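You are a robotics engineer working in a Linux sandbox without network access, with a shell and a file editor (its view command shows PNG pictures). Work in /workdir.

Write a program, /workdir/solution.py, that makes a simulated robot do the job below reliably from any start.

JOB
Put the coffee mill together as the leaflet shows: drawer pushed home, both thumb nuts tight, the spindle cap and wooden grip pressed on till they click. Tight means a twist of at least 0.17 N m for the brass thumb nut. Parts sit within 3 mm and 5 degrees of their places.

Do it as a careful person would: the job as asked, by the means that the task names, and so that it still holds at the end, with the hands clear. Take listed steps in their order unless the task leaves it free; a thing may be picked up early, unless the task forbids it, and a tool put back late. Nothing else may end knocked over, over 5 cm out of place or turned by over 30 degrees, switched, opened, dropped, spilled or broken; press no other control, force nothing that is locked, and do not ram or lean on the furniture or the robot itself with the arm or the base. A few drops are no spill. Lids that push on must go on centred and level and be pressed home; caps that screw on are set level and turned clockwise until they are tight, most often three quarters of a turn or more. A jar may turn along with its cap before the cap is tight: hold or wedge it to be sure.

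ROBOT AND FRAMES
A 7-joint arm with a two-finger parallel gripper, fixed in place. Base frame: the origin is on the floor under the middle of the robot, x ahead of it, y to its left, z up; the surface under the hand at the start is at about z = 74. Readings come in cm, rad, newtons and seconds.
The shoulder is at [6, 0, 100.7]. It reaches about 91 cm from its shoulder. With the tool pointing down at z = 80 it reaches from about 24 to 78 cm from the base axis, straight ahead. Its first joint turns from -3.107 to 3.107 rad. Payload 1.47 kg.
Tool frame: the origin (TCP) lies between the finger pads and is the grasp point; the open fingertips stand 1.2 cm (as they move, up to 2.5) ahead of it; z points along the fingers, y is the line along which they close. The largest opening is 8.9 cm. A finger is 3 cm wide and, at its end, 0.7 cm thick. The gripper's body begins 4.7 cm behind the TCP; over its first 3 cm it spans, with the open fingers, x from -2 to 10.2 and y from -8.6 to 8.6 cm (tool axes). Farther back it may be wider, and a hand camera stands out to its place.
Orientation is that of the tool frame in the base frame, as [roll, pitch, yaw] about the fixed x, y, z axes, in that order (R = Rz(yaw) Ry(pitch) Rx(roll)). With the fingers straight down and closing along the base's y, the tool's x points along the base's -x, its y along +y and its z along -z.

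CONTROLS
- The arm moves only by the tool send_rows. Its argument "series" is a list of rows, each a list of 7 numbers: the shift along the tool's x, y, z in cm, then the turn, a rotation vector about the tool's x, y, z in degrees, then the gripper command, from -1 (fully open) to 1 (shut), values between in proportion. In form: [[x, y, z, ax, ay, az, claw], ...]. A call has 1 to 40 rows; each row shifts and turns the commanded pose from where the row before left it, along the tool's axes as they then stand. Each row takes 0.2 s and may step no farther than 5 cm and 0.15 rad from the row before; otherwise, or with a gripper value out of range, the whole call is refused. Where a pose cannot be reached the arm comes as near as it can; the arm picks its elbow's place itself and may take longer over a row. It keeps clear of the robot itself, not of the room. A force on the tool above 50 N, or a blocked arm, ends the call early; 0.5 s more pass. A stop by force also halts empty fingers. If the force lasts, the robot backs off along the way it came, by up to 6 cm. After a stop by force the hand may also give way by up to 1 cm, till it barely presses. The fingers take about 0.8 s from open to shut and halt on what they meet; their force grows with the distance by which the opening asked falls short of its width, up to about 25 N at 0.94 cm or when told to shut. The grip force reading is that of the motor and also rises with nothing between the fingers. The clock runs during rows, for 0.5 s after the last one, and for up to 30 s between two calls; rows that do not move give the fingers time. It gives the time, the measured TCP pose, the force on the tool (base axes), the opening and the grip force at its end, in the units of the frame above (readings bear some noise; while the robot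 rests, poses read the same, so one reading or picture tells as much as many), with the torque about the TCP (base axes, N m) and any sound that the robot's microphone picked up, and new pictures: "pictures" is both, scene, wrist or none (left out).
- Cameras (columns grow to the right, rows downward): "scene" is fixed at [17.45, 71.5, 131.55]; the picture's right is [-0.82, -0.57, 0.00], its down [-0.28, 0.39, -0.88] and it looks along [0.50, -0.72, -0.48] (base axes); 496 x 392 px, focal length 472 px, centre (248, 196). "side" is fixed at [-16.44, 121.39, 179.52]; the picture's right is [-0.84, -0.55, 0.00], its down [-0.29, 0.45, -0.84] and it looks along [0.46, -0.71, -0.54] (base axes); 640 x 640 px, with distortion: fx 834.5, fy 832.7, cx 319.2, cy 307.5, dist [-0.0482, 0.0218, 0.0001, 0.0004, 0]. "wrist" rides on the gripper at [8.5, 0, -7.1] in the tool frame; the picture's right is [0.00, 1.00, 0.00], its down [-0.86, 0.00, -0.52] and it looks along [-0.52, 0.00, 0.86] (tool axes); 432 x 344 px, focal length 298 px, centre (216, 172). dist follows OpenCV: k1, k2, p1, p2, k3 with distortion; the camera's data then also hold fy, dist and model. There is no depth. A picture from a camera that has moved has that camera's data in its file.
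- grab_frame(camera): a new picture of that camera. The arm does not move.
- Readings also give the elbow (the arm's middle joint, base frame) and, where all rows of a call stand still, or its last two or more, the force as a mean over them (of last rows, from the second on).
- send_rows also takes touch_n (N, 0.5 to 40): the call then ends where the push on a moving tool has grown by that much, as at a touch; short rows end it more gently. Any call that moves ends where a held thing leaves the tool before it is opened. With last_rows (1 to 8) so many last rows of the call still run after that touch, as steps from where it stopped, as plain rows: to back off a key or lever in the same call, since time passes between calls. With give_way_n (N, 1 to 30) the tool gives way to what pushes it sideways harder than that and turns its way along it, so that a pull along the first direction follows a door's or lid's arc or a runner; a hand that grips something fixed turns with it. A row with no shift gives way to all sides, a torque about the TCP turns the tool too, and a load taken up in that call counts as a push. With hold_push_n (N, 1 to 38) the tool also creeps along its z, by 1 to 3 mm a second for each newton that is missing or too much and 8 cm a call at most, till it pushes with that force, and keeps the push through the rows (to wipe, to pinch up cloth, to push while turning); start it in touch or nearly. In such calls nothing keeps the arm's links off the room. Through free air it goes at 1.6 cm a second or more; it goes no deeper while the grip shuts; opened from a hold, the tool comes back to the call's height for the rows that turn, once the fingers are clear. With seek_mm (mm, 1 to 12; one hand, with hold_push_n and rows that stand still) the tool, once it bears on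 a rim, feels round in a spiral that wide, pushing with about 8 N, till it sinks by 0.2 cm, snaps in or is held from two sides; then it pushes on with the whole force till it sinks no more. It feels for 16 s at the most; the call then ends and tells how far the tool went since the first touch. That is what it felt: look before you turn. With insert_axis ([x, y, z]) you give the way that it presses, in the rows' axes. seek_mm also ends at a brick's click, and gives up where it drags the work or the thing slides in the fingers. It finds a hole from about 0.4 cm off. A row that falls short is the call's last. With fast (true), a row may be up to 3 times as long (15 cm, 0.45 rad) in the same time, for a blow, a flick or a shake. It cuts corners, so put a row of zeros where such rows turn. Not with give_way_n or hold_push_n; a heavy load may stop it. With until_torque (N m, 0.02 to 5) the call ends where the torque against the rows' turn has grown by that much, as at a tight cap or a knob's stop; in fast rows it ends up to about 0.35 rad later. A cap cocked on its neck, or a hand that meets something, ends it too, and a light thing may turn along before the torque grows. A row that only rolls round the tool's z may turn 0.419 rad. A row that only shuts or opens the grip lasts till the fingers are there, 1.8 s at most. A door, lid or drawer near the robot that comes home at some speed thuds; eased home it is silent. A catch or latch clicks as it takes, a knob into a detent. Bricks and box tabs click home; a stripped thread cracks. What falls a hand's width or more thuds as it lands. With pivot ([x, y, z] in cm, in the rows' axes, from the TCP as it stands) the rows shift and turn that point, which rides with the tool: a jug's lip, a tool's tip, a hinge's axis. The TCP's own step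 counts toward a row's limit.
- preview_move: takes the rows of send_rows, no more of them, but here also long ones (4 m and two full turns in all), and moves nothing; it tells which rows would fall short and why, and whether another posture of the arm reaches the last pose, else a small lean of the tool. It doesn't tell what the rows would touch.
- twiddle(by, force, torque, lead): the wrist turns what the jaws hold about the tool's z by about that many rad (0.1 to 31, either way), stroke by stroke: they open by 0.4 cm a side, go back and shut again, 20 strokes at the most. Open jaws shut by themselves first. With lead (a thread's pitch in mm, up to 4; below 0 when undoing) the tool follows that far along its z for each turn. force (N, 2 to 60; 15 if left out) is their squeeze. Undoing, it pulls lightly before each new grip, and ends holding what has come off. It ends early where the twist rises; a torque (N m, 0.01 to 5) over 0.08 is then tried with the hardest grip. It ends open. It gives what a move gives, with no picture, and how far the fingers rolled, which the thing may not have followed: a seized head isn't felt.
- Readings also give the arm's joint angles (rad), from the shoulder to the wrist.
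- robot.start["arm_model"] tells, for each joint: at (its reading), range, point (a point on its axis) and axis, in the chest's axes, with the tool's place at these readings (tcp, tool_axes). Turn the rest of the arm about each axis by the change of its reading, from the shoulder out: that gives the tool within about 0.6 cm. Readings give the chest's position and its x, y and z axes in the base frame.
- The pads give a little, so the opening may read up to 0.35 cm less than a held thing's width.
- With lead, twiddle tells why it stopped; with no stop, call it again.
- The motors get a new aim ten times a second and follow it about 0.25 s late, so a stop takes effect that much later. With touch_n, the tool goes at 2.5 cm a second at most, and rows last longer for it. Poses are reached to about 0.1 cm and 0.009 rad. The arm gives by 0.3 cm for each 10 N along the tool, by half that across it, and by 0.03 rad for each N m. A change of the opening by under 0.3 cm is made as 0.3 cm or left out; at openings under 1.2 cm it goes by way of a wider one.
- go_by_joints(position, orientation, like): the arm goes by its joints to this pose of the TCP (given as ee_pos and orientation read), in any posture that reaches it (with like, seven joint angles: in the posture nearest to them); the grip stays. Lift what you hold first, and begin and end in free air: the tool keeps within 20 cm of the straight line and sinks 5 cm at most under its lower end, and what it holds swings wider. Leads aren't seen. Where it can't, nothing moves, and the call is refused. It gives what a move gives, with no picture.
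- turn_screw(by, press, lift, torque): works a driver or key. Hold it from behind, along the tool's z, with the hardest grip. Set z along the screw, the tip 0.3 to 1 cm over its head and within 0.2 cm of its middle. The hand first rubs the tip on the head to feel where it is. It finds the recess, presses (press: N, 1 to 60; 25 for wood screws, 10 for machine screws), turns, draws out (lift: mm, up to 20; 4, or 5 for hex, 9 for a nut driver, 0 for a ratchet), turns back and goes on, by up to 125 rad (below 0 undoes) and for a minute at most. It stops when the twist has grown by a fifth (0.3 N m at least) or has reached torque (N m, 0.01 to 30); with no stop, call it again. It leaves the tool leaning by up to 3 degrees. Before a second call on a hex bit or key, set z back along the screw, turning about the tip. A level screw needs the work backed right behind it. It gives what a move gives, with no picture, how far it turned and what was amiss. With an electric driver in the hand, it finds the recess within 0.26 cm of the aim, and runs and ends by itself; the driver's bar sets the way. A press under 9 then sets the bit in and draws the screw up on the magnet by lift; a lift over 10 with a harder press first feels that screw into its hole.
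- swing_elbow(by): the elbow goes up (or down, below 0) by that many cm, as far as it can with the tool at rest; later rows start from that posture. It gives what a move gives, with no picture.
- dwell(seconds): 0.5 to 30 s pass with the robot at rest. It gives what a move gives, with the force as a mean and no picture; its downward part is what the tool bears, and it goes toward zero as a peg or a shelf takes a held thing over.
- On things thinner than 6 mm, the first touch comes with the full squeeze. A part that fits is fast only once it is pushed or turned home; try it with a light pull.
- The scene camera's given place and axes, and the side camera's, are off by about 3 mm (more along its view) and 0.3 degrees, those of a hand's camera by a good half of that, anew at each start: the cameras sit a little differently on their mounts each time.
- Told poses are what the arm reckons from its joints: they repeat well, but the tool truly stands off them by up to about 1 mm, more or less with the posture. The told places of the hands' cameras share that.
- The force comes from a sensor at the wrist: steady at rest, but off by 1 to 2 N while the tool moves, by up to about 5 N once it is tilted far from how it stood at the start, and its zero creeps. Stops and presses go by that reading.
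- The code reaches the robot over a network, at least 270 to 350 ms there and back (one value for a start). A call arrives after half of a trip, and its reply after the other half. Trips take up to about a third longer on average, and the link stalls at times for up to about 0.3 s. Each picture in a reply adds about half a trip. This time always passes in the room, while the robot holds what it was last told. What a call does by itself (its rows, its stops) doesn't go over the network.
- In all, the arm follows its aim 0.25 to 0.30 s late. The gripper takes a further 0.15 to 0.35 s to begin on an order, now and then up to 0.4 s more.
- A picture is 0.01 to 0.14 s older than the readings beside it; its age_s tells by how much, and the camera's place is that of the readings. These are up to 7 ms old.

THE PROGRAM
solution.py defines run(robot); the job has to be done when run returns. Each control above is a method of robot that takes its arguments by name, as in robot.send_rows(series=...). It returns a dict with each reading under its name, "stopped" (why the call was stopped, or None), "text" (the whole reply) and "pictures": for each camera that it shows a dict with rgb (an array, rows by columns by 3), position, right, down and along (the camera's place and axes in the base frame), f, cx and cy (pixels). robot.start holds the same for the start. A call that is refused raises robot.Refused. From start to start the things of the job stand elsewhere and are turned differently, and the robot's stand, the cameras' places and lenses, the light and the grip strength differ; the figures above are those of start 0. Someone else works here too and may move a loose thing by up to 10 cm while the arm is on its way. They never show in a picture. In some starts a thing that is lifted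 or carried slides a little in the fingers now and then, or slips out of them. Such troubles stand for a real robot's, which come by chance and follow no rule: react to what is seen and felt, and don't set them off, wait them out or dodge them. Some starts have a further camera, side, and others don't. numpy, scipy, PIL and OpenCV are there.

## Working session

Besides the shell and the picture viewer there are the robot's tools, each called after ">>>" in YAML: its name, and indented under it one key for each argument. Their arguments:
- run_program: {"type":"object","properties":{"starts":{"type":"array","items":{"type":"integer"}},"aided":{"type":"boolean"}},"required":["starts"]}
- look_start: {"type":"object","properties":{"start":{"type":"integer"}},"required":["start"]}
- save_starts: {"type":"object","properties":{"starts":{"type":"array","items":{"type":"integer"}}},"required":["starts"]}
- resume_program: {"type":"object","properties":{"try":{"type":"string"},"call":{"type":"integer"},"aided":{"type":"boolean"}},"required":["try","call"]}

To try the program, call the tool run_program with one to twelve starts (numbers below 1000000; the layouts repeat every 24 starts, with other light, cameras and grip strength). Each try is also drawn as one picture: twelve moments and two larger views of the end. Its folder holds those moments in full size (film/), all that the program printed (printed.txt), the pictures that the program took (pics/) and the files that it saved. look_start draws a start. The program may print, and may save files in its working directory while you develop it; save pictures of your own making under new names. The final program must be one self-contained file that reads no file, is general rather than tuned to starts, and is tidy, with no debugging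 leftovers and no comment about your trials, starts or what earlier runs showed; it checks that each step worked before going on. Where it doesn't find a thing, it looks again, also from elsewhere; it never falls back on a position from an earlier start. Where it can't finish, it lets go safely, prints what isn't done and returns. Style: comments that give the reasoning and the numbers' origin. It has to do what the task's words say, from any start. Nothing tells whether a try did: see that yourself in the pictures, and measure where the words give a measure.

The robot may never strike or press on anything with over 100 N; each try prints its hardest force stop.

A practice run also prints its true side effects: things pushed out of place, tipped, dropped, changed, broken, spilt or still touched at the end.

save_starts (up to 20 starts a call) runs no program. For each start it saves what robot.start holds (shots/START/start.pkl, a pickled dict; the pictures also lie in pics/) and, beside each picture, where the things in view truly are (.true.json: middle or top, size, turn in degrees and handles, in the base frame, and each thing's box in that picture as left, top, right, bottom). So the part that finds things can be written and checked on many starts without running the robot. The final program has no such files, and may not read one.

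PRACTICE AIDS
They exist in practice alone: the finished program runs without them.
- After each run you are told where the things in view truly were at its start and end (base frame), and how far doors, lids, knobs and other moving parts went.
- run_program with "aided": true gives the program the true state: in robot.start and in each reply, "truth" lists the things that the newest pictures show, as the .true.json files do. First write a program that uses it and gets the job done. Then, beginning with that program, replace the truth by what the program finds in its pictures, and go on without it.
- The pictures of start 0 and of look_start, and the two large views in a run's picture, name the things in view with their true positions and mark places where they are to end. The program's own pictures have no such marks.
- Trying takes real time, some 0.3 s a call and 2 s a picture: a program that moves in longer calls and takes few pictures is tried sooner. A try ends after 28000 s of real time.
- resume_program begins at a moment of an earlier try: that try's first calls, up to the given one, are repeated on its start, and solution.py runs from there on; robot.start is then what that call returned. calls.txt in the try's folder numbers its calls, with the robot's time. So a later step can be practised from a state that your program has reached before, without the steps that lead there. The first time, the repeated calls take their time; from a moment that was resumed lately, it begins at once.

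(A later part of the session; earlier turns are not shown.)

>>> run_program:
  starts: [264,265,266,267,268,269,270,271,272,273,274,275]
  aided: true

```text
start 264: the program ran to its end; ended at 5045 s after 2369 calls; force stops 0; side effects: none; picture: runs/048_start264/film.png
truly, at the start (base frame, cm): coffee mill middle [70.3, -8.8, 81.9], turned -91.0 degrees; ring burr middle [75.4, 10.9, 76.1], turned 180.0 degrees; mill spindle middle [74.5, 5.5, 81.4], turned -90.0 degrees; coil spring middle [70.1, 3.9, 75.8], turned 165.0 degrees; spring collar middle [68.0, 9.5, 75.8], turned -90.0 degrees; bean hopper middle [80.6, 31.7, 76.5], turned -128.0 degrees; brass pillar middle [69.6, 33.1, 76.3], turned 31.0 degrees; hopper lid middle [80.1, -31.2, 75.9], turned -90.0 degrees; brass pillar middle [68.5, 24.8, 77.1], turned -10.0 degrees; hopper lid middle [69.4, -27.5, 75.9], turned 105.0 degrees; iron bridge middle [56.0, 16.0, 76.0], turned -90.0 degrees; bearing bush middle [58.4, 31.2, 74.7], turned 79.0 degrees; setting wheel middle [61.5, 8.0, 75.8], turned -90.0 degrees; fibre washer middle [57.0, -29.0, 75.7], turned -90.0 degrees; crank handle middle [63.5, -31.0, 76.4], turned -90.0 degrees; mill drawer middle [73.2, -55.0, 76.9], turned 104.0 degrees
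truly, at the end (base frame, cm): coffee mill middle [55.8, -11.1, 81.9], turned -91.0 degrees; ring burr middle [56.0, -11.2, 83.1], turned -148.0 degrees; mill spindle middle [56.0, -11.1, 86.6], turned -101.0 degrees; coil spring middle [56.1, -11.0, 85.4], turned -149.0 degrees; spring collar middle [56.0, -11.1, 86.8], turned -124.0 degrees; bean hopper middle [55.9, -11.2, 85.5], turned -111.0 degrees; brass pillar middle [55.8, -17.8, 85.3], turned -9.0 degrees; hopper lid middle [80.1, -31.2, 75.9], turned -90.0 degrees; brass pillar middle [56.1, -4.3, 85.3], turned -157.0 degrees; hopper lid middle [83.6, -14.2, 75.2], turned -170.0 degrees; iron bridge middle [56.0, -11.2, 88.1], turned -91.0 degrees; bearing bush middle [56.0, -11.2, 88.5], turned -27.0 degrees; setting wheel middle [61.6, 8.0, 75.8], turned -89.0 degrees; fibre washer middle [57.0, -29.0, 75.7], turned -90.0 degrees; crank handle middle [63.5, -31.0, 76.4], turned -90.0 degrees; mill drawer middle [53.6, -11.1, 77.6], turned -91.0 degrees
STRESS drop pillar [64.  6. 92.]
Trying again: the pillar slipped out of the fingers
STRESS drop bridge [ 56. -11. 102.]
Trying again: the bridge slipped out of the fingers
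Trying again: the bridge does not go into its place
Trying again: the bridge does not go into its place
Trying again: the bridge does not go into its place
Trying again: the bridge does not go into its place
STRESS drop nut [59.  1. 93.]
Trying again: the nut slipped out of the fingers
STRESS drop lid [ 63. -15.  96.]
Trying again: the lid slipped out of the fingers
Trying again: the fingers can't get at the lid
Trying again: the fingers closed to 0.0 cm on the lid, not to 1.4
No close look for the lid: the camera can't get near enough
Trying again: the fingers can't get at the lid
Trying again: the fingers closed to 0.0 cm on the lid, not to 1.4
No close look for the lid: go_by_joints was refused: it found no way there; nothing moved
Trying again: the fingers can't get at the lid
No close look for the lid: the camera can't get near enough
Trying again: the lid is nowhere to be seen
No close look for the lid: the camera can't get near enough
Trying again: the fingers can't get at the lid
Trying again: the fingers can't get at the lid
Trying again: the fingers can't get at the lid
Trying again: the fingers can't get at the lid
Trying again: the fingers can't get at the lid
Stopped: the lid did not get into its place.  Not done: lid, lid, wheel, washer, crank, cap, grip

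start 265: the program ran to its end; ended at 1985 s after 1067 calls; force stops 0; side effects: none; picture: runs/048_start265/film.png
truly, at the start (base frame, cm): coffee mill middle [67.5, -3.1, 81.9], turned 87.0 degrees; ring burr middle [71.9, 21.6, 76.1], turned 140.0 degrees; mill spindle middle [69.5, 15.5, 81.4], turned -90.0 degrees; coil spring middle [70.6, 9.8, 75.0], turned 24.0 degrees; spring collar middle [63.0, 19.5, 75.8], turned -90.0 degrees; bean hopper middle [71.5, 41.1, 76.6], turned -82.0 degrees; brass pillar middle [70.0, 28.4, 77.1], turned 61.0 degrees; hopper lid middle [75.1, -21.2, 75.9], turned -90.0 degrees; brass pillar middle [62.5, 8.8, 76.3], turned -126.0 degrees; hopper lid middle [67.3, -21.2, 75.9], turned -90.0 degrees; iron bridge middle [51.0, 26.0, 76.0], turned -90.0 degrees; bearing bush middle [59.8, 44.0, 74.7], turned 110.0 degrees; setting wheel middle [56.5, 18.0, 75.8], turned -90.0 degrees; fibre washer middle [52.0, -19.0, 75.7], turned -90.0 degrees; crank handle middle [58.5, -21.0, 76.4], turned -90.0 degrees; mill drawer middle [68.7, -42.9, 77.0], turned -2.0 degrees
truly, at the end (base frame, cm): coffee mill middle [56.0, -0.5, 81.9], turned -87.0 degrees; ring burr middle [56.1, -0.4, 83.1], turned 91.0 degrees; mill spindle middle [56.2, -0.4, 86.7], turned -88.0 degrees; spring collar middle [56.2, -0.4, 86.8], turned -73.0 degrees; bean hopper middle [56.1, -0.3, 85.5], turned -96.0 degrees; brass pillar middle [56.5, -7.2, 85.3], turned 3.0 degrees; hopper lid middle [52.8, -0.4, 88.4], turned 93.0 degrees; brass pillar middle [55.8, 6.4, 85.3], turned -173.0 degrees; hopper lid middle [59.4, -0.1, 88.4], turned -87.0 degrees; iron bridge middle [56.1, -0.4, 88.1], turned 93.0 degrees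; bearing bush middle [56.1, -0.4, 88.5], turned 61.0 degrees; setting wheel middle [56.1, -0.4, 89.7], turned -123.0 degrees; fibre washer middle [56.2, -0.4, 90.3], turned -61.0 degrees; crank handle middle [56.3, -4.5, 91.9], turned -88.0 degrees; mill drawer middle [53.8, -0.5, 77.6], turned -87.0 degrees; brass thumb nut middle [55.9, 6.3, 89.2], turned 58.0 degrees
The mill is put together.

start 266: the program ran to its end; ended at 2350 s after 1053 calls; force stops 0; side effects: none; picture: runs/048_start266/film.png
truly, at the start (base frame, cm): coffee mill middle [70.5, -8.4, 81.9], turned -90.0 degrees; ring burr middle [77.0, 19.3, 76.1], turned -95.0 degrees; mill spindle middle [74.5, 10.5, 81.4], turned -90.0 degrees; coil spring middle [67.7, 23.1, 75.8], turned 31.0 degrees; spring collar middle [68.0, 14.5, 75.8], turned -90.0 degrees; bean hopper middle [82.0, 31.4, 76.9], turned -6.0 degrees; brass pillar middle [69.9, 41.5, 76.3], turned -94.0 degrees; hopper lid middle [80.1, -26.2, 75.9], turned -90.0 degrees; brass pillar middle [66.9, 8.9, 77.1], turned 108.0 degrees; hopper lid middle [72.3, -26.2, 75.9], turned -90.0 degrees; iron bridge middle [56.0, 21.0, 76.0], turned -90.0 degrees; bearing bush middle [59.8, 32.2, 75.5], turned 39.0 degrees; setting wheel middle [61.5, 13.0, 75.8], turned -90.0 degrees; fibre washer middle [57.0, -24.0, 75.7], turned -90.0 degrees; crank handle middle [63.5, -26.0, 76.4], turned -90.0 degrees; mill drawer middle [69.8, -43.3, 77.2], turned 98.0 degrees
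truly, at the end (base frame, cm): coffee mill middle [55.7, -6.0, 81.9], turned -90.0 degrees; ring burr middle [55.9, -6.1, 83.1], turned 126.0 degrees; mill spindle middle [55.9, -6.0, 86.6], turned -103.0 degrees; coil spring middle [55.9, -6.0, 85.4], turned -59.0 degrees; spring collar middle [55.9, -6.1, 86.8], turned -109.0 degrees; bean hopper middle [55.9, -6.2, 85.5], turned -7.0 degrees; brass pillar middle [56.0, -12.9, 85.3], turned -128.0 degrees; hopper lid middle [80.1, -26.2, 75.9], turned -90.0 degrees; brass pillar middle [55.9, 0.7, 85.3], turned 127.0 degrees; hopper lid middle [72.3, -26.2, 75.9], turned -90.0 degrees; iron bridge middle [55.9, -6.1, 88.1], turned 90.0 degrees; bearing bush middle [56.0, -6.1, 88.5], turned -8.0 degrees; setting wheel middle [61.5, 13.0, 75.8], turned -90.0 degrees; fibre washer middle [57.0, -24.0, 75.7], turned -90.0 degrees; crank handle middle [63.5, -26.0, 76.4], turned -90.0 degrees; mill drawer middle [53.6, -6.1, 77.6], turned -90.0 degrees
STRESS drop spindle [67.  1. 91.]
Trying again: the spindle slipped out of the fingers
STRESS drop nut [60. 13. 91.]
Trying again: the nut slipped out of the fingers
Trying again: the nut has not come tight
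Trying again: the nut has not come tight
STRESS drop nut [61. -6. 94.]
Trying again: the nut slipped out of the fingers
Stopped: the nut did not get into its place.  Not done: nut, lid, lid, wheel, washer, crank, cap, grip

start 267: the program ran to its end; ended at 2470 s after 1327 calls; force stops 0; side effects: none; picture: runs/048_start267/film.png
truly, at the start (base frame, cm): coffee mill middle [68.3, -5.2, 81.9], turned 90.0 degrees; ring burr middle [61.7, 40.9, 75.3], turned 7.0 degrees; mill spindle middle [69.5, 10.5, 81.4], turned -90.0 degrees; coil spring middle [65.7, 33.5, 75.8], turned 147.0 degrees; spring collar middle [63.0, 14.5, 75.8], turned -90.0 degrees; bean hopper middle [76.3, 31.8, 76.9], turned 92.0 degrees; brass pillar middle [70.8, 16.9, 77.1], turned 96.0 degrees; hopper lid middle [75.1, -26.2, 75.9], turned -90.0 degrees; brass pillar middle [77.1, 16.9, 77.1], turned 162.0 degrees; hopper lid middle [65.0, -22.0, 75.9], turned -93.0 degrees; iron bridge middle [51.0, 21.0, 76.0], turned -90.0 degrees; bearing bush middle [55.2, 39.8, 74.7], turned -72.0 degrees; setting wheel middle [56.5, 13.0, 75.8], turned -90.0 degrees; fibre washer middle [52.0, -24.0, 75.7], turned -90.0 degrees; crank handle middle [58.5, -26.0, 76.4], turned -90.0 degrees; mill drawer middle [58.1, -48.5, 77.0], turned -82.0 degrees
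truly, at the end (base frame, cm): coffee mill middle [55.9, -5.5, 81.9], turned -87.0 degrees; ring burr middle [56.1, -5.5, 83.1], turned -61.0 degrees; mill spindle middle [56.1, -5.6, 86.7], turned -147.0 degrees; coil spring middle [56.0, -5.6, 85.4], turned -3.0 degrees; spring collar middle [56.1, -5.6, 86.8], turned -103.0 degrees; bean hopper middle [56.1, -5.5, 85.5], turned 72.0 degrees; brass pillar middle [55.8, 1.2, 85.3], turned 54.0 degrees; hopper lid middle [52.8, -5.7, 88.4], turned 93.0 degrees; brass pillar middle [56.4, -12.3, 85.3], turned -119.0 degrees; hopper lid middle [59.4, -5.3, 88.4], turned -87.0 degrees; iron bridge middle [56.1, -5.6, 88.1], turned 93.0 degrees; bearing bush middle [56.1, -5.5, 88.5], turned 81.0 degrees; setting wheel middle [56.1, -5.6, 89.7], turned -128.0 degrees; fibre washer middle [56.1, -5.5, 90.3], turned -60.0 degrees; crank handle middle [56.3, -9.7, 91.9], turned -87.0 degrees; mill drawer middle [53.8, -5.6, 77.6], turned -87.0 degrees
STRESS drop bush [61.  9. 91.]
Trying again: the bush slipped out of the fingers
Trying again: the bush has slid too far in the fingers
Trying again: the bush slipped out of the fingers
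STRESS drop nut [58.  9. 91.]
Trying again: the nut slipped out of the fingers
STRESS drop nut [ 57. -12.  96.]
Trying again: the nut slipped out of the fingers
Trying again: the cap slipped out of the fingers
The mill is put together.

start 268: the program ran to its end; ended at 1889 s after 898 calls; force stops 0; side effects: none; picture: runs/048_start268/film.png
truly, at the start (base frame, cm): coffee mill middle [59.0, -15.0, 81.9], turned 173.0 degrees; ring burr middle [81.5, 22.2, 75.3], turned 179.0 degrees; mill spindle middle [69.5, 0.5, 81.4], turned -90.0 degrees; coil spring middle [74.6, -0.6, 75.8], turned 63.0 degrees; spring collar middle [63.0, 4.5, 75.8], turned -90.0 degrees; bean hopper middle [70.8, 15.5, 76.9], turned -72.0 degrees; brass pillar middle [61.5, 1.0, 77.1], turned -67.0 degrees; hopper lid middle [75.1, -36.2, 75.9], turned -90.0 degrees; brass pillar middle [61.9, 28.1, 74.8], turned -180.0 degrees; hopper lid middle [67.3, -36.2, 75.9], turned -90.0 degrees; iron bridge middle [51.0, 11.0, 76.0], turned -90.0 degrees; bearing bush middle [56.6, 15.4, 75.5], turned 129.0 degrees; setting wheel middle [56.5, 3.0, 75.8], turned -90.0 degrees; fibre washer middle [52.0, -34.0, 75.7], turned -90.0 degrees; crank handle middle [58.5, -36.0, 76.4], turned -90.0 degrees; mill drawer middle [64.0, -54.3, 77.2], turned 115.0 degrees
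truly, at the end (base frame, cm): coffee mill middle [55.8, -16.2, 81.9], turned -93.0 degrees; ring burr middle [55.9, -16.2, 83.1], turned 164.0 degrees; mill spindle middle [55.9, -16.2, 86.6], turned -107.0 degrees; coil spring middle [56.0, -16.1, 85.4], turned 165.0 degrees; spring collar middle [56.0, -16.1, 86.8], turned -160.0 degrees; bean hopper middle [55.9, -16.2, 85.5], turned -143.0 degrees; brass pillar middle [56.3, -9.4, 85.3], turned -86.0 degrees; hopper lid middle [75.1, -36.2, 75.9], turned -90.0 degrees; brass pillar middle [55.6, -23.0, 85.3], turned -87.0 degrees; hopper lid middle [67.3, -36.2, 75.9], turned -90.0 degrees; iron bridge middle [56.0, 1.7, 75.5], turned -172.0 degrees; bearing bush middle [56.3, 15.8, 75.5], turned 128.0 degrees; setting wheel middle [52.9, 4.7, 75.2], turned -162.0 degrees; fibre washer middle [52.0, -34.0, 75.7], turned -90.0 degrees; crank handle middle [58.5, -36.0, 76.4], turned -90.0 degrees; mill drawer middle [53.5, -16.1, 77.6], turned -92.0 degrees
STRESS drop spring [ 66. -11.  90.]
Trying again: the spring slipped out of the fingers
Trying again: the fingers met something on their way to the spring
Trying again: there is no clear way for the hand
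STRESS drop bridge [55.  5. 84.]
Trying again: the bridge slipped out of the fingers
Trying again: the fingers met something on their way to the bridge
Trying again: the fingers met something on their way to the bridge
Trying again: the bridge slipped out of the fingers
Stopped: the bridge did not get into its place.  Not done: bridge, bush, nut, nut, lid, lid, wheel, washer, crank, cap, grip

start 269: the program ran to its end; ended at 4471 s after 2323 calls; force stops 0; side effects: none; picture: runs/048_start269/film.png
truly, at the start (base frame, cm): coffee mill middle [65.1, -1.0, 81.9], turned -161.0 degrees; ring burr middle [63.6, 38.8, 76.1], turned -41.0 degrees; mill spindle middle [69.5, 15.5, 81.4], turned -90.0 degrees; coil spring middle [67.4, 21.4, 75.8], turned -163.0 degrees; spring collar middle [63.0, 19.5, 75.8], turned -90.0 degrees; bean hopper middle [78.0, 33.0, 76.9], turned -135.0 degrees; brass pillar middle [66.7, 44.4, 76.3], turned -177.0 degrees; hopper lid middle [75.1, -21.2, 75.9], turned -90.0 degrees; brass pillar middle [65.1, 10.1, 74.8], turned -2.0 degrees; hopper lid middle [67.3, -21.2, 75.9], turned -90.0 degrees; iron bridge middle [51.0, 26.0, 76.0], turned -90.0 degrees; bearing bush middle [54.3, 45.7, 74.7], turned -12.0 degrees; setting wheel middle [56.5, 18.0, 75.8], turned -90.0 degrees; fibre washer middle [52.0, -19.0, 75.7], turned -90.0 degrees; crank handle middle [58.5, -21.0, 76.4], turned -90.0 degrees; mill drawer middle [64.1, -40.6, 77.2], turned 28.0 degrees
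truly, at the end (base frame, cm): coffee mill middle [55.7, -1.2, 81.9], turned -92.0 degrees; ring burr middle [55.9, -1.1, 83.1], turned -119.0 degrees; mill spindle middle [55.9, -1.2, 86.7], turned -93.0 degrees; coil spring middle [55.8, -1.2, 85.4], turned -109.0 degrees; spring collar middle [55.9, -1.2, 86.8], turned -141.0 degrees; bean hopper middle [56.0, -1.0, 85.5], turned -148.0 degrees; brass pillar middle [55.7, -8.0, 85.3], turned 152.0 degrees; hopper lid middle [52.6, -0.9, 88.4], turned 88.0 degrees; brass pillar middle [56.1, 5.6, 85.3], turned 90.0 degrees; hopper lid middle [59.2, -1.0, 88.4], turned -92.0 degrees; iron bridge middle [55.9, -1.1, 88.1], turned -92.0 degrees; bearing bush middle [55.9, -1.1, 88.5], turned 142.0 degrees; setting wheel middle [55.9, -1.1, 89.7], turned -101.0 degrees; fibre washer middle [55.9, -1.1, 90.3], turned -78.0 degrees; crank handle middle [55.7, -5.3, 91.9], turned -93.0 degrees; mill drawer middle [53.6, -1.2, 77.6], turned -92.0 degrees
STRESS drop burr [66. 23. 88.]
Trying again: the burr slipped out of the fingers
Trying again: the burr slipped out of the fingers
STRESS drop spindle [56. -1. 94.]
Trying again: the spindle slipped out of the fingers
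STRESS drop spring [66. 17. 83.]
Trying again: the spring slipped out of the fingers
STRESS drop bridge [51. 26. 80.]
Trying again: the bridge slipped out of the fingers
STRESS drop bush [61. 12. 92.]
Trying again: the bush slipped out of the fingers
Trying again: the fingers closed to 0.0 cm on the bush, not to 1.3
Trying again: the fingers closed to 0.0 cm on the bush, not to 2.4
Trying again: the bush is nowhere to be seen
Trying again: the bush slipped out of the fingers
STRESS drop nut [60. 12. 91.]
Trying again: the nut slipped out of the fingers
STRESS drop crank [ 57.  -7. 107.]
Trying again: the crank slipped out of the fingers
The mill is put together.

start 270: the program ran to its end; ended at 2509 s after 1397 calls; force stops 0; side effects: none; picture: runs/048_start270/film.png
truly, at the start (base frame, cm): coffee mill middle [64.6, -16.3, 81.9], turned -31.0 degrees; ring burr middle [75.0, 6.5, 76.1], turned -90.0 degrees; mill spindle middle [69.5, 0.5, 81.4], turned -90.0 degrees; coil spring middle [68.3, 8.8, 75.8], turned 2.0 degrees; spring collar middle [63.0, 4.5, 75.8], turned -90.0 degrees; bean hopper middle [81.5, 19.1, 76.5], turned -85.0 degrees; brass pillar middle [66.6, 29.7, 76.3], turned 27.0 degrees; hopper lid middle [75.1, -36.2, 75.9], turned -90.0 degrees; brass pillar middle [63.0, 30.8, 76.3], turned -173.0 degrees; hopper lid middle [67.3, -36.2, 75.9], turned -90.0 degrees; iron bridge middle [51.0, 11.0, 76.0], turned -90.0 degrees; bearing bush middle [57.6, 8.0, 75.5], turned -104.0 degrees; setting wheel middle [56.5, 3.0, 75.8], turned -90.0 degrees; fibre washer middle [52.0, -34.0, 75.7], turned -90.0 degrees; crank handle middle [58.5, -36.0, 76.4], turned -90.0 degrees; mill drawer middle [68.2, -60.0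, 77.0], turned 130.0 degrees
truly, at the end (base frame, cm): coffee mill middle [55.7, -16.4, 81.9], turned -85.0 degrees; ring burr middle [55.9, -16.3, 83.1], turned -117.0 degrees; mill spindle middle [55.9, -16.4, 86.6], turned -106.0 degrees; coil spring middle [56.0, -16.4, 85.4], turned -50.0 degrees; spring collar middle [56.0, -16.4, 86.8], turned -118.0 degrees; bean hopper middle [54.9, -16.9, 86.1], turned -130.0 degrees; brass pillar middle [55.3, -9.5, 85.3], turned -5.0 degrees; hopper lid middle [75.1, -36.2, 75.9], turned -90.0 degrees; brass pillar middle [56.5, -23.1, 85.3], turned 138.0 degrees; hopper lid middle [67.3, -36.2, 75.9], turned -90.0 degrees; iron bridge middle [55.9, -16.5, 89.1], turned 95.0 degrees; bearing bush middle [59.9, 9.1, 75.5], turned 55.0 degrees; setting wheel middle [56.5, 3.0, 75.8], turned -90.0 degrees; fibre washer middle [52.0, -34.0, 75.7], turned -90.0 degrees; crank handle middle [58.5, -36.1, 76.4], turned -90.0 degrees; mill drawer middle [53.5, -16.5, 77.6], turned -85.0 degrees
STRESS drop spring [68.  7. 80.]
Trying again: the spring slipped out of the fingers
STRESS drop hopper [75.  0. 88.]
Trying again: the hopper slipped out of the fingers
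STRESS drop bush [58.  6. 81.]
Trying again: the bush slipped out of the fingers
Trying again: the fingers closed to 0.0 cm on the bush, not to 1.3
Trying again: the fingers closed to 2.4 cm on the bush, not to 1.3
Trying again: the fingers closed to 0.0 cm on the bush, not to 1.3
Trying again: the bush is nowhere to be seen
Trying again: the bush is nowhere to be seen
Trying again: the bush is no longer where it was seen
Trying again: the bush is nowhere to be seen
Trying again: the fingers can't get at the bush
Trying again: the fingers can't get at the bush
Trying again: the fingers can't get at the bush
Stopped: the bush did not get into its place.  Not done: bush, nut, nut, lid, lid, wheel, washer, crank, cap, grip

start 271: the program ran to its end; ended at 1743 s after 847 calls; force stops 0; side effects: none; picture: runs/048_start271/film.png
truly, at the start (base frame, cm): coffee mill middle [70.8, -9.5, 81.9], turned -177.0 degrees; ring burr middle [62.2, 22.0, 76.1], turned 15.0 degrees; mill spindle middle [69.5, 5.5, 81.4], turned -90.0 degrees; coil spring middle [61.9, 36.4, 75.0], turned -152.0 degrees; spring collar middle [63.0, 9.5, 75.8], turned -90.0 degrees; bean hopper middle [72.3, 22.8, 76.9], turned -90.0 degrees; brass pillar middle [69.4, 1.3, 76.3], turned -19.0 degrees; hopper lid middle [75.1, -31.2, 75.9], turned -90.0 degrees; brass pillar middle [81.6, 22.3, 76.3], turned -170.0 degrees; hopper lid middle [67.3, -31.2, 75.9], turned -90.0 degrees; iron bridge middle [51.0, 16.0, 76.0], turned -90.0 degrees; bearing bush middle [55.2, 34.7, 74.7], turned 19.0 degrees; setting wheel middle [56.5, 8.0, 75.8], turned -90.0 degrees; fibre washer middle [52.0, -29.0, 75.7], turned -90.0 degrees; crank handle middle [59.0, -28.2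, 76.4], turned -94.0 degrees; mill drawer middle [70.2, -51.2, 77.2], turned -77.0 degrees
truly, at the end (base frame, cm): coffee mill middle [56.1, -11.3, 81.9], turned -88.0 degrees; ring burr middle [56.3, -11.4, 83.1], turned -14.0 degrees; mill spindle middle [56.3, -11.3, 86.7], turned -103.0 degrees; coil spring middle [56.1, -11.2, 85.4], turned -136.0 degrees; spring collar middle [56.2, -11.3, 86.8], turned -106.0 degrees; bean hopper middle [56.4, -11.4, 85.5], turned -142.0 degrees; brass pillar middle [56.1, -4.6, 85.3], turned -55.0 degrees; hopper lid middle [75.1, -31.2, 75.9], turned -90.0 degrees; brass pillar middle [56.4, -18.1, 85.3], turned 177.0 degrees; hopper lid middle [67.3, -31.2, 75.9], turned -90.0 degrees; iron bridge middle [56.3, -11.2, 88.1], turned 92.0 degrees; bearing bush middle [56.3, -11.2, 88.5], turned -29.0 degrees; setting wheel middle [56.5, 8.0, 75.8], turned -90.0 degrees; fibre washer middle [52.0, -29.0, 75.7], turned -90.0 degrees; crank handle middle [59.0, -28.2, 76.4], turned -94.0 degrees; mill drawer middle [53.9, -11.4, 77.6], turned -88.0 degrees
Trying again: the fingers did not get into the mill's well
STRESS drop bridge [ 56. -11. 100.]
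Trying again: the bridge slipped out of the fingers
STRESS drop nut [61. -7. 94.]
Trying again: the nut slipped out of the fingers
Stopped: the nut did not get into its place.  Not done: nut, lid, lid, wheel, washer, crank, cap, grip

start 272: the program ran to its end; ended at 2488 s after 1314 calls; force stops 0; side effects: none; picture: runs/048_start272/film.png
truly, at the start (base frame, cm): coffee mill middle [70.3, -16.9, 81.9], turned -90.0 degrees; ring burr middle [73.7, 5.9, 76.1], turned -63.0 degrees; mill spindle middle [69.5, 0.5, 81.4], turned -90.0 degrees; coil spring middle [64.8, 24.3, 75.8], turned -118.0 degrees; spring collar middle [63.0, 4.5, 75.8], turned -90.0 degrees; bean hopper middle [76.7, 26.8, 76.5], turned 17.0 degrees; brass pillar middle [68.1, 4.9, 77.1], turned 3.0 degrees; hopper lid middle [74.8, -36.7, 75.9], turned -90.0 degrees; brass pillar middle [65.6, -3.4, 76.3], turned 36.0 degrees; hopper lid middle [67.0, -36.7, 75.9], turned -90.0 degrees; iron bridge middle [51.0, 11.0, 76.0], turned -90.0 degrees; bearing bush middle [48.5, 23.6, 75.5], turned -99.0 degrees; setting wheel middle [56.5, 3.0, 75.8], turned -90.0 degrees; fibre washer middle [51.7, -34.6, 75.7], turned -90.0 degrees; crank handle middle [57.5, -34.2, 76.4], turned -81.0 degrees; mill drawer middle [64.9, -55.3, 77.2], turned 11.0 degrees
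truly, at the end (base frame, cm): coffee mill middle [55.8, -16.1, 81.9], turned -89.0 degrees; ring burr middle [56.1, -16.0, 83.1], turned -91.0 degrees; mill spindle middle [56.0, -16.0, 86.6], turned -150.0 degrees; coil spring middle [56.0, -16.0, 85.4], turned 123.0 degrees; spring collar middle [56.1, -16.0, 86.8], turned -135.0 degrees; bean hopper middle [56.1, -16.0, 85.5], turned -15.0 degrees; brass pillar middle [56.0, -22.9, 85.3], turned -36.0 degrees; hopper lid middle [52.7, -16.0, 88.4], turned 90.0 degrees; brass pillar middle [56.0, -9.3, 85.3], turned 7.0 degrees; hopper lid middle [59.4, -15.8, 88.4], turned -88.0 degrees; iron bridge middle [56.0, -16.0, 88.1], turned -90.0 degrees; bearing bush middle [56.0, -16.0, 88.5], turned 145.0 degrees; setting wheel middle [56.0, -15.9, 89.7], turned -71.0 degrees; fibre washer middle [56.1, -15.9, 90.3], turned -65.0 degrees; crank handle middle [56.0, -20.1, 91.9], turned -90.0 degrees; mill drawer middle [53.7, -16.2, 77.6], turned -89.0 degrees
STRESS drop spindle [65. -7. 92.]
Trying again: the spindle slipped out of the fingers
STRESS drop collar [60. -9. 92.]
Trying again: the collar slipped out of the fingers
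STRESS drop bridge [ 58. -11.  98.]
Trying again: the bridge slipped out of the fingers
STRESS drop nut [56. -9. 94.]
Trying again: the nut slipped out of the fingers
STRESS drop nut [61. 21. 81.]
Trying again: the nut slipped out of the fingers
STRESS drop lid [ 72. -31.  84.]
Trying again: the lid slipped out of the fingers
STRESS drop wheel [58. -1. 89.]
Trying again: the wheel slipped out of the fingers
The mill is put together.

start 273: the program ran to its end; ended at 2657 s after 1384 calls; force stops 0; side effects: mill nut1 on the floor; picture: runs/048_start273/film.png
truly, at the start (base frame, cm): coffee mill middle [63.6, -12.4, 81.9], turned 170.0 degrees; ring burr middle [75.7, 2.7, 76.1], turned 25.0 degrees; mill spindle middle [69.5, 5.5, 81.4], turned -90.0 degrees; coil spring middle [63.1, 33.3, 75.0], turned 159.0 degrees; spring collar middle [63.0, 9.5, 75.8], turned -90.0 degrees; bean hopper middle [72.3, 31.1, 76.6], turned 102.0 degrees; brass pillar middle [61.0, 28.4, 77.1], turned -2.0 degrees; hopper lid middle [74.9, -32.3, 75.9], turned -90.0 degrees; brass pillar middle [67.4, 14.2, 77.1], turned -49.0 degrees; hopper lid middle [67.1, -32.3, 75.9], turned -90.0 degrees; iron bridge middle [51.0, 16.0, 76.0], turned -90.0 degrees; bearing bush middle [58.8, 13.3, 75.5], turned -19.0 degrees; setting wheel middle [56.5, 8.0, 75.8], turned -90.0 degrees; fibre washer middle [51.8, -30.2, 75.7], turned -90.0 degrees; crank handle middle [58.3, -32.2, 76.4], turned -90.0 degrees; mill drawer middle [70.3, -46.3, 77.2], turned -90.0 degrees
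truly, at the end (base frame, cm): coffee mill middle [55.7, -11.7, 81.9], turned -96.0 degrees; ring burr middle [56.0, -11.7, 83.1], turned -3.0 degrees; mill spindle middle [55.9, -11.7, 86.6], turned 19.0 degrees; coil spring middle [55.8, -11.7, 85.4], turned 21.0 degrees; spring collar middle [55.9, -11.7, 86.8], turned -95.0 degrees; bean hopper middle [56.1, -11.6, 85.5], turned 65.0 degrees; brass pillar middle [55.3, -18.4, 85.3], turned -99.0 degrees; hopper lid middle [74.9, -32.3, 75.9], turned -90.0 degrees; brass pillar middle [56.6, -4.9, 85.3], turned -44.0 degrees; hopper lid middle [67.1, -32.3, 75.9], turned -90.0 degrees; iron bridge middle [56.0, -11.7, 88.1], turned 84.0 degrees; bearing bush middle [56.0, -11.7, 88.5], turned 13.0 degrees; setting wheel middle [56.5, 8.0, 75.8], turned -90.0 degrees; fibre washer middle [51.9, -30.3, 75.7], turned -66.0 degrees; crank handle middle [58.3, -32.2, 76.4], turned -90.0 degrees; mill drawer middle [53.6, -11.3, 77.6], turned -96.0 degrees
STRESS drop burr [76.  3. 86.]
Trying again: the burr slipped out of the fingers
STRESS drop spindle [64. -5. 94.]
Trying again: the spindle slipped out of the fingers
STRESS drop spring [65. 27. 83.]
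Trying again: the spring slipped out of the fingers
STRESS drop pillar [57. -5. 97.]
Trying again: the pillar slipped out of the fingers
STRESS drop pillar [64. 16. 86.]
Trying again: the pillar slipped out of the fingers
STRESS drop nut [ 56. -16.  99.]
Trying again: the nut slipped out of the fingers
Trying again: the nut is nowhere to be seen
Trying again: the fingers can't get at the nut
Trying again: the fingers can't get at the nut
Trying again: the fingers can't get at the nut
Trying again: the fingers can't get at the nut
Trying again: the fingers can't get at the nut
Trying again: the fingers can't get at the nut
No close look for the nut: the camera can't get near enough
No close look for the nut: the camera can't get near enough
No close look for the nut: the camera can't get near enough
Trying again: the nut is nowhere to be seen
No close look for the nut: the camera can't get near enough
Trying again: the fingers can't get at the nut
Trying again: the fingers can't get at the nut
Trying again: the fingers can't get at the nut
Stopped: the nut did not get into its place.  Not done: nut, lid, lid, wheel, washer, crank, cap, grip

start 274: the program ran to its end; ended at 2653 s after 1359 calls; force stops 0; side effects: none; picture: runs/048_start274/film.png
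truly, at the start (base frame, cm): coffee mill middle [67.5, -6.0, 81.9], turned -90.0 degrees; ring burr middle [75.2, 9.0, 76.1], turned -9.0 degrees; mill spindle middle [69.5, 10.5, 81.4], turned -90.0 degrees; coil spring middle [68.6, 5.2, 75.0], turned 15.0 degrees; spring collar middle [63.0, 14.5, 75.8], turned -90.0 degrees; bean hopper middle [80.5, 21.0, 76.6], turned -149.0 degrees; brass pillar middle [74.1, 38.9, 76.3], turned 139.0 degrees; hopper lid middle [74.7, -26.4, 75.9], turned -89.0 degrees; brass pillar middle [69.5, 16.6, 77.1], turned -133.0 degrees; hopper lid middle [65.6, -22.6, 75.9], turned -118.0 degrees; iron bridge middle [51.0, 21.0, 76.0], turned -90.0 degrees; bearing bush middle [57.0, 20.0, 75.5], turned -90.0 degrees; setting wheel middle [56.5, 13.0, 75.8], turned -90.0 degrees; fibre washer middle [51.5, -24.6, 75.7], turned -89.0 degrees; crank handle middle [58.1, -26.5, 76.4], turned -89.0 degrees; mill drawer middle [69.3, -49.3, 77.0], turned 42.0 degrees
truly, at the end (base frame, cm): coffee mill middle [55.7, -6.2, 81.9], turned -90.0 degrees; ring burr middle [55.8, -6.3, 83.1], turned -107.0 degrees; mill spindle middle [55.8, -6.3, 86.7], turned -90.0 degrees; coil spring middle [55.7, -6.2, 85.4], turned 79.0 degrees; spring collar middle [55.9, -6.2, 86.8], turned 81.0 degrees; bean hopper middle [55.8, -6.3, 85.5], turned 67.0 degrees; brass pillar middle [55.8, -13.1, 85.3], turned -97.0 degrees; hopper lid middle [52.5, -6.4, 88.4], turned 90.0 degrees; brass pillar middle [55.9, 0.5, 85.3], turned -122.0 degrees; hopper lid middle [59.1, -6.4, 88.4], turned -90.0 degrees; iron bridge middle [55.8, -6.3, 88.1], turned 90.0 degrees; bearing bush middle [55.8, -6.3, 88.5], turned -112.0 degrees; setting wheel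 middle [55.8, -6.3, 89.7], turned -100.0 degrees; fibre washer middle [55.8, -6.3, 90.3], turned 1.0 degrees; crank handle middle [55.8, -10.5, 91.9], turned -90.0 degrees; mill drawer middle [53.5, -6.1, 77.6], turned -90.0 degrees
STRESS drop drawer [ 54. -53.  83.]
Trying again: the drawer slipped out of the fingers
STRESS drop burr [66. -2. 88.]
Trying again: the burr slipped out of the fingers
STRESS drop spindle [66.  4. 89.]
Trying again: the spindle slipped out of the fingers
STRESS drop collar [57. -5. 97.]
Trying again: the collar slipped out of the fingers
STRESS drop nut [63. 12. 90.]
Trying again: the nut slipped out of the fingers
STRESS drop washer [ 56. -13.  97.]
Trying again: the washer slipped out of the fingers
STRESS drop crank [ 57. -14. 100.]
Trying again: the crank slipped out of the fingers
STRESS drop cap [ 56.  -7. 101.]
Trying again: the cap slipped out of the fingers
STRESS drop grip [ 56. -32.  91.]
Trying again: the grip slipped out of the fingers
The mill is put together.

start 275: the program ran to its end; ended at 2287 s after 1232 calls; force stops 0; side effects: none; picture: runs/048_start275/film.png
truly, at the start (base frame, cm): coffee mill middle [72.9, -3.9, 81.9], turned 5.0 degrees; ring burr middle [75.7, 9.2, 76.1], turned 96.0 degrees; mill spindle middle [69.5, 10.5, 81.4], turned -90.0 degrees; coil spring middle [62.8, 38.7, 75.0], turned -161.0 degrees; spring collar middle [63.0, 14.5, 75.8], turned -90.0 degrees; bean hopper middle [78.3, 27.8, 76.9], turned 89.0 degrees; brass pillar middle [76.3, 16.9, 77.1], turned 161.0 degrees; hopper lid middle [75.1, -26.2, 75.9], turned -90.0 degrees; brass pillar middle [71.5, 15.5, 77.1], turned 82.0 degrees; hopper lid middle [65.6, -26.0, 75.9], turned -74.0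 degrees; iron bridge middle [51.0, 21.0, 76.0], turned -90.0 degrees; bearing bush middle [47.2, 32.2, 75.0], turned -68.0 degrees; setting wheel middle [56.5, 13.0, 75.8], turned -90.0 degrees; fibre washer middle [52.0, -24.0, 75.7], turned -90.0 degrees; crank handle middle [58.5, -26.0, 76.4], turned -90.0 degrees; mill drawer middle [63.2, -38.7, 77.2], turned -89.0 degrees
truly, at the end (base frame, cm): coffee mill middle [55.9, -6.1, 81.9], turned -89.0 degrees; ring burr middle [56.1, -6.1, 83.1], turned 28.0 degrees; mill spindle middle [56.1, -6.1, 86.7], turned -149.0 degrees; coil spring middle [56.1, -5.9, 85.4], turned 58.0 degrees; spring collar middle [56.1, -6.1, 86.8], turned -173.0 degrees; bean hopper middle [56.1, -6.0, 85.5], turned 78.0 degrees; brass pillar middle [56.3, -12.9, 85.3], turned -116.0 degrees; hopper lid middle [52.7, -6.0, 88.4], turned 91.0 degrees; brass pillar middle [55.9, 0.7, 85.3], turned 46.0 degrees; hopper lid middle [59.3, -5.8, 88.4], turned -88.0 degrees; iron bridge middle [56.0, -6.1, 88.1], turned 91.0 degrees; bearing bush middle [56.1, -6.1, 88.5], turned -144.0 degrees; setting wheel middle [56.1, -6.1, 89.7], turned -116.0 degrees; fibre washer middle [56.1, -6.1, 90.3], turned -85.0 degrees; crank handle middle [56.1, -10.2, 91.9], turned -89.0 degrees; mill drawer middle [53.7, -6.1, 77.6], turned -89.0 degrees
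Trying again: the fingers closed to 0.0 cm on the drawer, not to 1.0
STRESS drop drawer [ 58. -19.  94.]
Trying again: the drawer slipped out of the fingers
STRESS drop nut [56.  1. 94.]
Trying again: the nut slipped out of the fingers
STRESS drop nut [ 57. -13.  98.]
Trying again: the nut slipped out of the fingers
STRESS drop washer [56. -6. 99.]
Trying again: the washer slipped out of the fingers
The mill is put together.
```

```bash
cd /workdir; cat dev/lg.sh; for s in 271 266; do echo "#### $s"; awk '/STRESS drop nut/{f=1} f' runs/048_start$s/log.txt | grep -vE "glide|route|! " | cut -c1-170 | head -75; done
```

```text
#!/bin/bash
# lg.sh run from to : thinned log between two ===== markers
f=$(ls -d /workdir/runs/*$1 | tail -1)/log.txt
awk -v a="===== $2" -v b="===== $3" 'index($0,a){p=1} p&&index($0,b)&&!index($0,a){exit} p' $f | grep -v " route \|glide\| mill 0\.[5-9]" | cut -c1-${4:-190}
#### 271
1241.5 #687 STRESS drop nut [61.1  -7.43 94.37]
1246.8 #690 TROUBLE the nut slipped out of the fingers
1253.4 #695 mill 0.63 moved [-0.01  0.01] -0.1
1274.5 #707 search nut [61.07 -7.36 94.22]
1274.5 #707 suspects nut [(0.6, array([ 66., -10.,  74.])), (0.48, array([ 58., -15.,  86.])), (0.45, array([ 66., -10.,  75.])), (0.39, array([ 58., -10.,  87.]))]
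1298.8 #713 way_up nut 2 47
1298.8 #713 confirm nut [0.57, 0.58, 0.56] [65.93 -9.99 74.62] 180
1298.8 #713 plan nut 24.0 None
1298.8 #713 rake nut [inf, -7.4, inf, inf, inf]
1298.8 #713 rake 0 [65.7  -7.74 77.55] 16 [ 2.6  -3.04  0.  ] [[-0.14  0.91  0.    1.21  0.03  1.3  -0.85]]
1334.3 #717 nipped 0.0 [-0.1 -0.1  0.4] [-0.15  0.92  0.02  1.19  0.02  1.32 -0.85]
1338.0 #718 drawn 0.0 [-0.9  1.   3. ] [-0.18  1.09  0.01  0.89  0.01  1.45 -0.88]
1350.8 #726 way_up nut 5 18
1350.8 #726 confirm nut [0.25, 0.61, 0.61] [ 67.88 -12.33  74.71] 180
1350.8 #726 plan nut 24.0 None
1350.8 #726 rake nut [-2.2, -14.4, -14.9, -14.6, -15.0]
1350.8 #726 rake 8.89 [ 68.88 -12.36  76.91] 0 [0.78 3.92 0.  ] [[-0.19  0.81  0.    1.43  0.    0.89 -0.17]]
1390.7 #731 nipped 2.37 [-0.1  0.1  0.6] [-0.2   0.81  0.01  1.44 -0.    0.89 -0.17]
1394.4 #732 drawn 2.37 [-0.1  0.   0.6] [-0.14  0.82  0.01  1.43 -0.01  0.89 -0.1 ]
1406.0 #740 way_up nut 3 59
1406.0 #740 confirm nut [0.62, 0.64, 0.63] [68.65 -8.45 74.63] 180
1406.0 #740 plan nut 24.0 None
1406.0 #740 rake nut [-3.5, -14.1, -13.9, -14.7, -15.5]
1406.0 #740 rake 8.89 [69.6  -8.74 76.81] 0 [1.86 3.54 0.  ] [[-0.14  0.82  0.    1.43  0.    0.9   0.17]]
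1441.1 #745 nipped 2.37 [-0.2  0.1  0.7] [-0.12  0.82 -0.02  1.43  0.02  0.9   0.16]
1444.8 #746 drawn 2.37 [-0.1  0.1  0.9] [-0.07  0.88 -0.01  1.32  0.01  0.94  0.22]
1452.7 #752 way_up nut 178 -71
1452.7 #752 confirm nut [0.61, 0.59, 0.62] [70.54 -4.93 74.58] 180
1452.7 #752 plan nut 24.0 None
1452.7 #752 rake nut [-3.5, -14.1, -13.0, -14.0, -15.0]
1452.7 #752 rake 8.89 [71.54 -4.98 76.76] 0 [ 0.39 -3.98  0.  ] [[-0.08  0.88  0.    1.33  0.    0.94  0.  ]]
1475.7 #756 nipped 2.39 [-0.2  0.2  0.7] [-0.06  0.88 -0.02  1.32  0.02  0.94 -0.01]
1479.4 #757 drawn 2.39 [-0.2 -0.1  0.7] [-0.12  0.91 -0.03  1.26  0.03  0.96 -0.07]
1489.4 #764 way_up nut 178 -86
1489.4 #764 confirm nut [0.66, 0.62, 0.66] [70.91 -8.87 74.59] 180
1489.4 #764 plan nut 24.0 None
1489.4 #764 rake nut [-3.5, -13.9, -13.2, -14.1, -15.1]
1489.4 #764 rake 8.89 [71.9  -8.99 76.77] 0 [3.7  1.51 0.  ] [[-0.14  0.91  0.    1.27  0.    0.96  0.  ]]
1512.4 #769 nipped 2.39 [-0.2  0.2  0.7] [-0.14  0.91  0.01  1.26 -0.01  0.98  0.  ]
1516.1 #770 drawn 2.39 [0.  0.1 0.3] [-0.11  1.09  0.01  0.94 -0.01  1.12  0.03]
1524.4 #776 way_up nut 2 55
1524.4 #776 confirm nut [0.61, 0.62, 0.63] [74.61 -7.47 74.62] 180
1524.4 #776 plan nut 24.0 None
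1524.4 #776 rake nut [-3.6, -14.2, -13.8, -14.6, -15.5]
1524.4 #776 rake 8.89 [75.26 -7.54 76.8 ] 0 [-3.99 -0.26  0.  ] [[-0.11  1.06  0.    0.99  0.    1.09 -0.  ]]
1546.0 #780 nipped 2.39 [-0.2 -0.3  0.6] [-0.11  1.06  0.    0.99  0.    1.09  0.  ]
1549.7 #781 drawn 2.39 [ 0.3 -0.1  0.5] [-0.12  0.88  0.    1.32  0.    0.94 -0.01]
1559.7 #788 way_up nut 178 -86
1559.7 #788 confirm nut [0.64, 0.63, 0.64] [70.61 -7.76 74.6 ] 180
1559.7 #788 plan nut 24.0 None
1559.7 #788 rake nut [-3.6, -14.3, -13.5, -14.4, -15.3]
1559.7 #788 rake 8.89 [71.59 -7.87 76.79] 0 [-1.57  3.68  0.  ] [[-0.12  0.89  0.    1.3   0.    0.95  0.  ]]
1583.5 #793 nipped 2.39 [-0.1  0.1  0.9] [-0.12  0.89 -0.    1.3   0.    0.95  0.  ]
1587.2 #794 drawn 2.39 [-0.2  0.1  0.9] [-0.07  0.82  0.    1.42 -0.    0.9   0.06]
1594.8 #800 way_up nut 178 -73
1594.8 #800 confirm nut [0.64, 0.64, 0.65] [69.18 -4.12 74.61] 180
1594.8 #800 plan nut 24.0 None
1594.8 #800 rake nut [-3.6, -14.3, -13.7, -14.5, -15.4]
1594.8 #800 rake 8.89 [70.17 -4.17 76.8 ] 0 [ 2.89 -2.77  0.  ] [[-0.07  0.82  0.    1.42  0.    0.9   0.  ]]
1617.3 #804 nipped 2.39 [0.  0.2 0.9] [-0.05  0.83 -0.01  1.42  0.    0.9   0.  ]
1621.0 #805 drawn 2.39 [-0.3 -0.1  0.7] [-0.09  0.95 -0.02  1.2   0.01  1.   -0.04]
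1628.9 #811 way_up nut 3 30
1628.9 #811 confirm nut [0.65, 0.65, 0.64] [72.06 -6.89 74.66] 180
1628.9 #811 plan nut 24.0 None
1628.9 #811 rake nut [-3.6, -14.5, -14.4, -15.1, -15.9]
1628.9 #811 rake 8.89 [73.05 -6.98 76.84] 0 [-2.35 -3.24  0.  ] [[-0.1   0.95  0.    1.2   0.    1.    0.  ]]
1650.6 #815 nipped 2.39 [-0.7 -0.1  0.7] [-0.1   0.95 -0.01  1.2   0.01  0.99 -0.  ]
1654.3 #816 drawn 2.39 [-0.7 -0.1  1. ] [-0.15  0.87 -0.01  1.34  0.01  0.93 -0.06]
1664.9 #823 way_up nut 178 -76
1664.9 #823 confirm nut [0.62, 0.61, 0.63] [ 69.7  -10.15  74.6 ] 180
1664.9 #823 plan nut 24.0 None
1664.9 #823 rake nut [-3.6, -14.3, -13.4, -14.3, -15.3]
1664.9 #823 rake 8.89 [ 70.69 -10.29  76.78] 0 [-1.43  3.74  0.  ] [[-0.16  0.87  0.    1.34  0.    0.93  0.  ]]
1690.3 #828 nipped 2.39 [-0.7  0.1  0.8] [-0.14  0.87 -0.02  1.34  0.02  0.94 -0.01]
1694.1 #829 drawn 2.39 [-0.4 -0.3  0.5] [-0.09  0.81 -0.02  1.46  0.01  0.89  0.05]
#### 266
 953.8 #501 STRESS drop nut [60.45 13.45 90.55]
 958.5 #504 TROUBLE the nut slipped out of the fingers
 965.4 #509 mill 0.61 moved [ 0. -0.] 0.1
 981.9 #518 search nut [60.45 13.48 90.56]
 981.9 #518 suspects nut [(0.76, array([58., 10., 75.])), (0.46, array([95.,  8., 75.])), (0.35, array([81., -0., 75.])), (0.35, array([88., 10., 75.]))]
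 992.4 #524 way_up nut 5 48
 992.4 #524 confirm nut [0.68, 0.67, 0.67] [57.89 10.01 75.43] 180
 992.4 #524 plan nut 24.0 None
 992.4 #524 rake nut [-3.6, -14.5, -14.3, -15.0, -15.5]
 992.4 #524 rake 8.89 [57.69  9.77 77.61] 0 [-3.1   2.52  0.  ] [[ 0.19  0.47  0.    2.01 -0.    0.66 -0.7 ]]
1030.1 #528 nipped 2.36 [ 0.9 -0.3 -0.2] [ 0.19  0.46 -0.    2.02  0.    0.66 -0.7 ]
1033.8 #529 drawn 2.36 [ 0.9 -0.5 -0.1] [ 0.24  0.4   0.01  2.12 -0.01  0.62 -0.63]
1041.5 #535 way_up nut 2 68
1041.5 #535 confirm nut [0.65, 0.7, 0.74] [54.76 12.6  75.42] 180
1041.5 #535 plan nut 24.0 None
1041.5 #535 rake nut [-3.5, -14.7, -14.3, -15.0, -15.4]
1041.5 #535 rake 8.89 [53.92 12.05 77.61] 0 [-3.98  0.39  0.  ] [[ 0.25  0.38  0.    2.15 -0.    0.61 -0.36]]
1079.5 #539 nipped 2.39 [ 1.  -0.5 -0.2] [ 0.25  0.39 -0.01  2.15  0.    0.62 -0.36]
1083.2 #540 drawn 2.39 [ 1.2 -0.2 -0.3] [ 0.27  0.29  0.    2.29 -0.    0.56 -0.33]
1091.0 #546 way_up nut 6 -9
1091.0 #546 confirm nut [0.34, 0.65, 0.61] [50.98 13.06 74.58] 0
1091.0 #546 plan nut 1.6 (0.4, 0, 0)
1097.4 #549 take nut 0.49 0.75 True [-0.08 -0.11 -0.28]
1104.7 #552 grip 2.39 2.4 [-0.1  -0.02  0.03]
1106.8 #554 gauge nut 283 [0.48, 0.11, 0.43, 0.45, 0.44] [-0.04  0.02  0.03] [ 0.    0.48 -0.  ] 2.39
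1111.5 #557 gauge nut 284 [0.58, 0.5, 0.14, 0.14, 0.13] [-0.    0.03 -0.  ] [-0.    0.14 -0.  ] 2.39
1111.5 #557 mill 0.71 moved [ 0.01 -0.  ] -0.0
1118.3 #559 gate 15.9 0 15.12 [ 2.1  2.3 -1.9] [-0.03 -0.01]
1119.8 #560 stall? 15.1 15.3 [0.5 2.4 0.9]
1119.8 #560 stall? 15.1 15.3 [0.5 2.4 0.9]
1119.8 #560 lowered 15.1 15.3 [0.5 2.4 0.9]
1131.0 #568 mill 0.65 moved [0.01 0.  ] -0.0
1131.0 #568 examine nut [0.46, 0.72, 0.72] short -0.43 aside 0.03 askew 5.3
1135.5 #571 mill 0.74 moved [0.01 0.  ] 0.0
1146.8 #574 stroke 0 0 2.36 [ 0.02 -0.    2.74] [0.2 0.1 2.5] 0.01
1159.5 #579 stroke 1 0 2.36 [-0.04  0.02  2.76] [ 1.  -0.4 -0.2] 0.01
1171.5 #584 stroke 2 0 2.39 [-0.04  0.03  2.8 ] [ 1.   0.  -0.2] 0.0
1183.5 #589 stroke 3 0 2.36 [-0.06  0.02  2.76] [ 0.8 -0.3 -0.2] 0.01
1195.6 #594 stroke 4 0 2.36 [-0.   -0.02  2.78] [ 1.   0.  -0.2] 0.0
1208.0 #599 stroke 5 0 2.39 [-0.04 -0.02  2.79] [ 1.1 -0.5  0. ] 0.0
1220.0 #604 stroke 6 0 2.36 [-0.03 -0.03  2.78] [ 1.1 -0.2  0.3] 0.0
1232.0 #609 stroke 7 0 2.36 [-0.03 -0.02  2.82] [ 1.1 -0.5  0.4] 0.0
1244.0 #614 stroke 8 0 2.39 [-0.02 -0.02  2.81] [0.9 0.  0.3] -0.01
1256.2 #619 stroke 9 0 2.36 [-0.01 -0.03  2.79] [ 0.8 -0.1  0. ] 0.0
1268.2 #624 stroke 10 0 2.36 [-0.05 -0.05  2.76] [ 0.8 -0.4  0. ] -0.01
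1280.3 #629 stroke 11 0 2.39 [-0.07 -0.02  2.81] [ 1.  -0.4  0.2] -0.01
1292.4 #634 stroke 12 0 2.36 [-0.02  0.01  2.82] [0.5 0.1 1. ] 0.0
1304.7 #639 stroke 13 0 2.36 [-0.03 -0.01  2.78] [ 0.9 -0.2  0.4] 0.0
1317.1 #644 stroke 14 0 2.39 [-0.04 -0.01  2.81] [0.8 0.  0.5] 0.0
1329.0 #649 stroke 15 0 2.36 [ 0.02 -0.01  2.8 ] [ 0.8 -0.1  0.4] -0.01
1339.3 #655 TROUBLE the nut has not come tight
1348.6 #660 mill 0.53 moved [-0.03  0.  ] 0.1
1355.7 #664 way_up nut 2 -1
1355.7 #664 confirm nut [0.69, 0.0, 0.68] [55.83  0.7  88.74] 0
1364.5 #669 mill 0.76 moved [0.01 0.01] -0.2
1364.5 #669 examine nut [0.58, 0.58, 0.71] short -0.47 aside 0.03 askew 4.1
1371.5 #672 mill 0.73 moved [ 0.02 -0.01] 0.1
1382.6 #675 stroke 0 0 2.36 [0.04 0.07 2.87] [1.9 0.7 2.7] 0.01
1395.8 #680 stroke 1 0 2.39 [-0.05 -0.02  2.79] [1.4 0.3 0.2] 0.01
1407.5 #685 stroke 2 0 2.36 [-0.01  0.    2.82] [2.9 2.8 0.1] 0.02
1419.3 #690 stroke 3 0 2.36 [-0.02 -0.02  2.81] [1.  0.3 0.3] 0.0
1431.6 #695 stroke 4 0 2.39 [-0.03  0.02  2.79] [1.7 0.7 0.3] -0.01
1443.5 #700 stroke 5 0 2.36 [-0.03  0.01  2.78] [ 0.8 -0.2  0.4] 0.0
1455.5 #705 stroke 6 0 2.36 [-0.01  0.05  2.77] [3.1 2.4 0.3] -0.02
1467.4 #710 stroke 7 0 2.39 [-0.01 -0.03  2.78] [ 0.8 -0.2  0.3] 0.01
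1479.6 #715 stroke 8 0 2.39 [-0.04 -0.04  2.79] [0.4 0.4 0.7] -0.01
1491.7 #720 stroke 9 0 2.36 [-0.03 -0.03  2.8 ] [ 0.3 -0.1  0.6] 0.0
1503.8 #725 stroke 10 0 2.39 [-0.03  0.01  2.84] [1.1 1.  0.3] 0.01
1515.9 #730 stroke 11 0 2.39 [-0.04 -0.02  2.77] [2.  2.1 0.4] 0.0
1528.0 #735 stroke 12 0 2.36 [-0.05  0.    2.79] [0.7 0.4 1.3] 0.0
1540.1 #740 stroke 13 0 2.39 [-0.06 -0.05  2.78] [0.8 0.  0.5] 0.02
1552.1 #745 stroke 14 0 2.39 [-0.05 -0.06  2.81] [0.5 0.1 0.5] 0.01
1564.3 #750 stroke 15 0 2.36 [-0.05 -0.08  2.8 ] [0.8 1.  0.4] 0.0
1574.7 #756 TROUBLE the nut has not come tight
1584.0 #761 mill 0.52 moved [-0.04  0.02] 0.2
```

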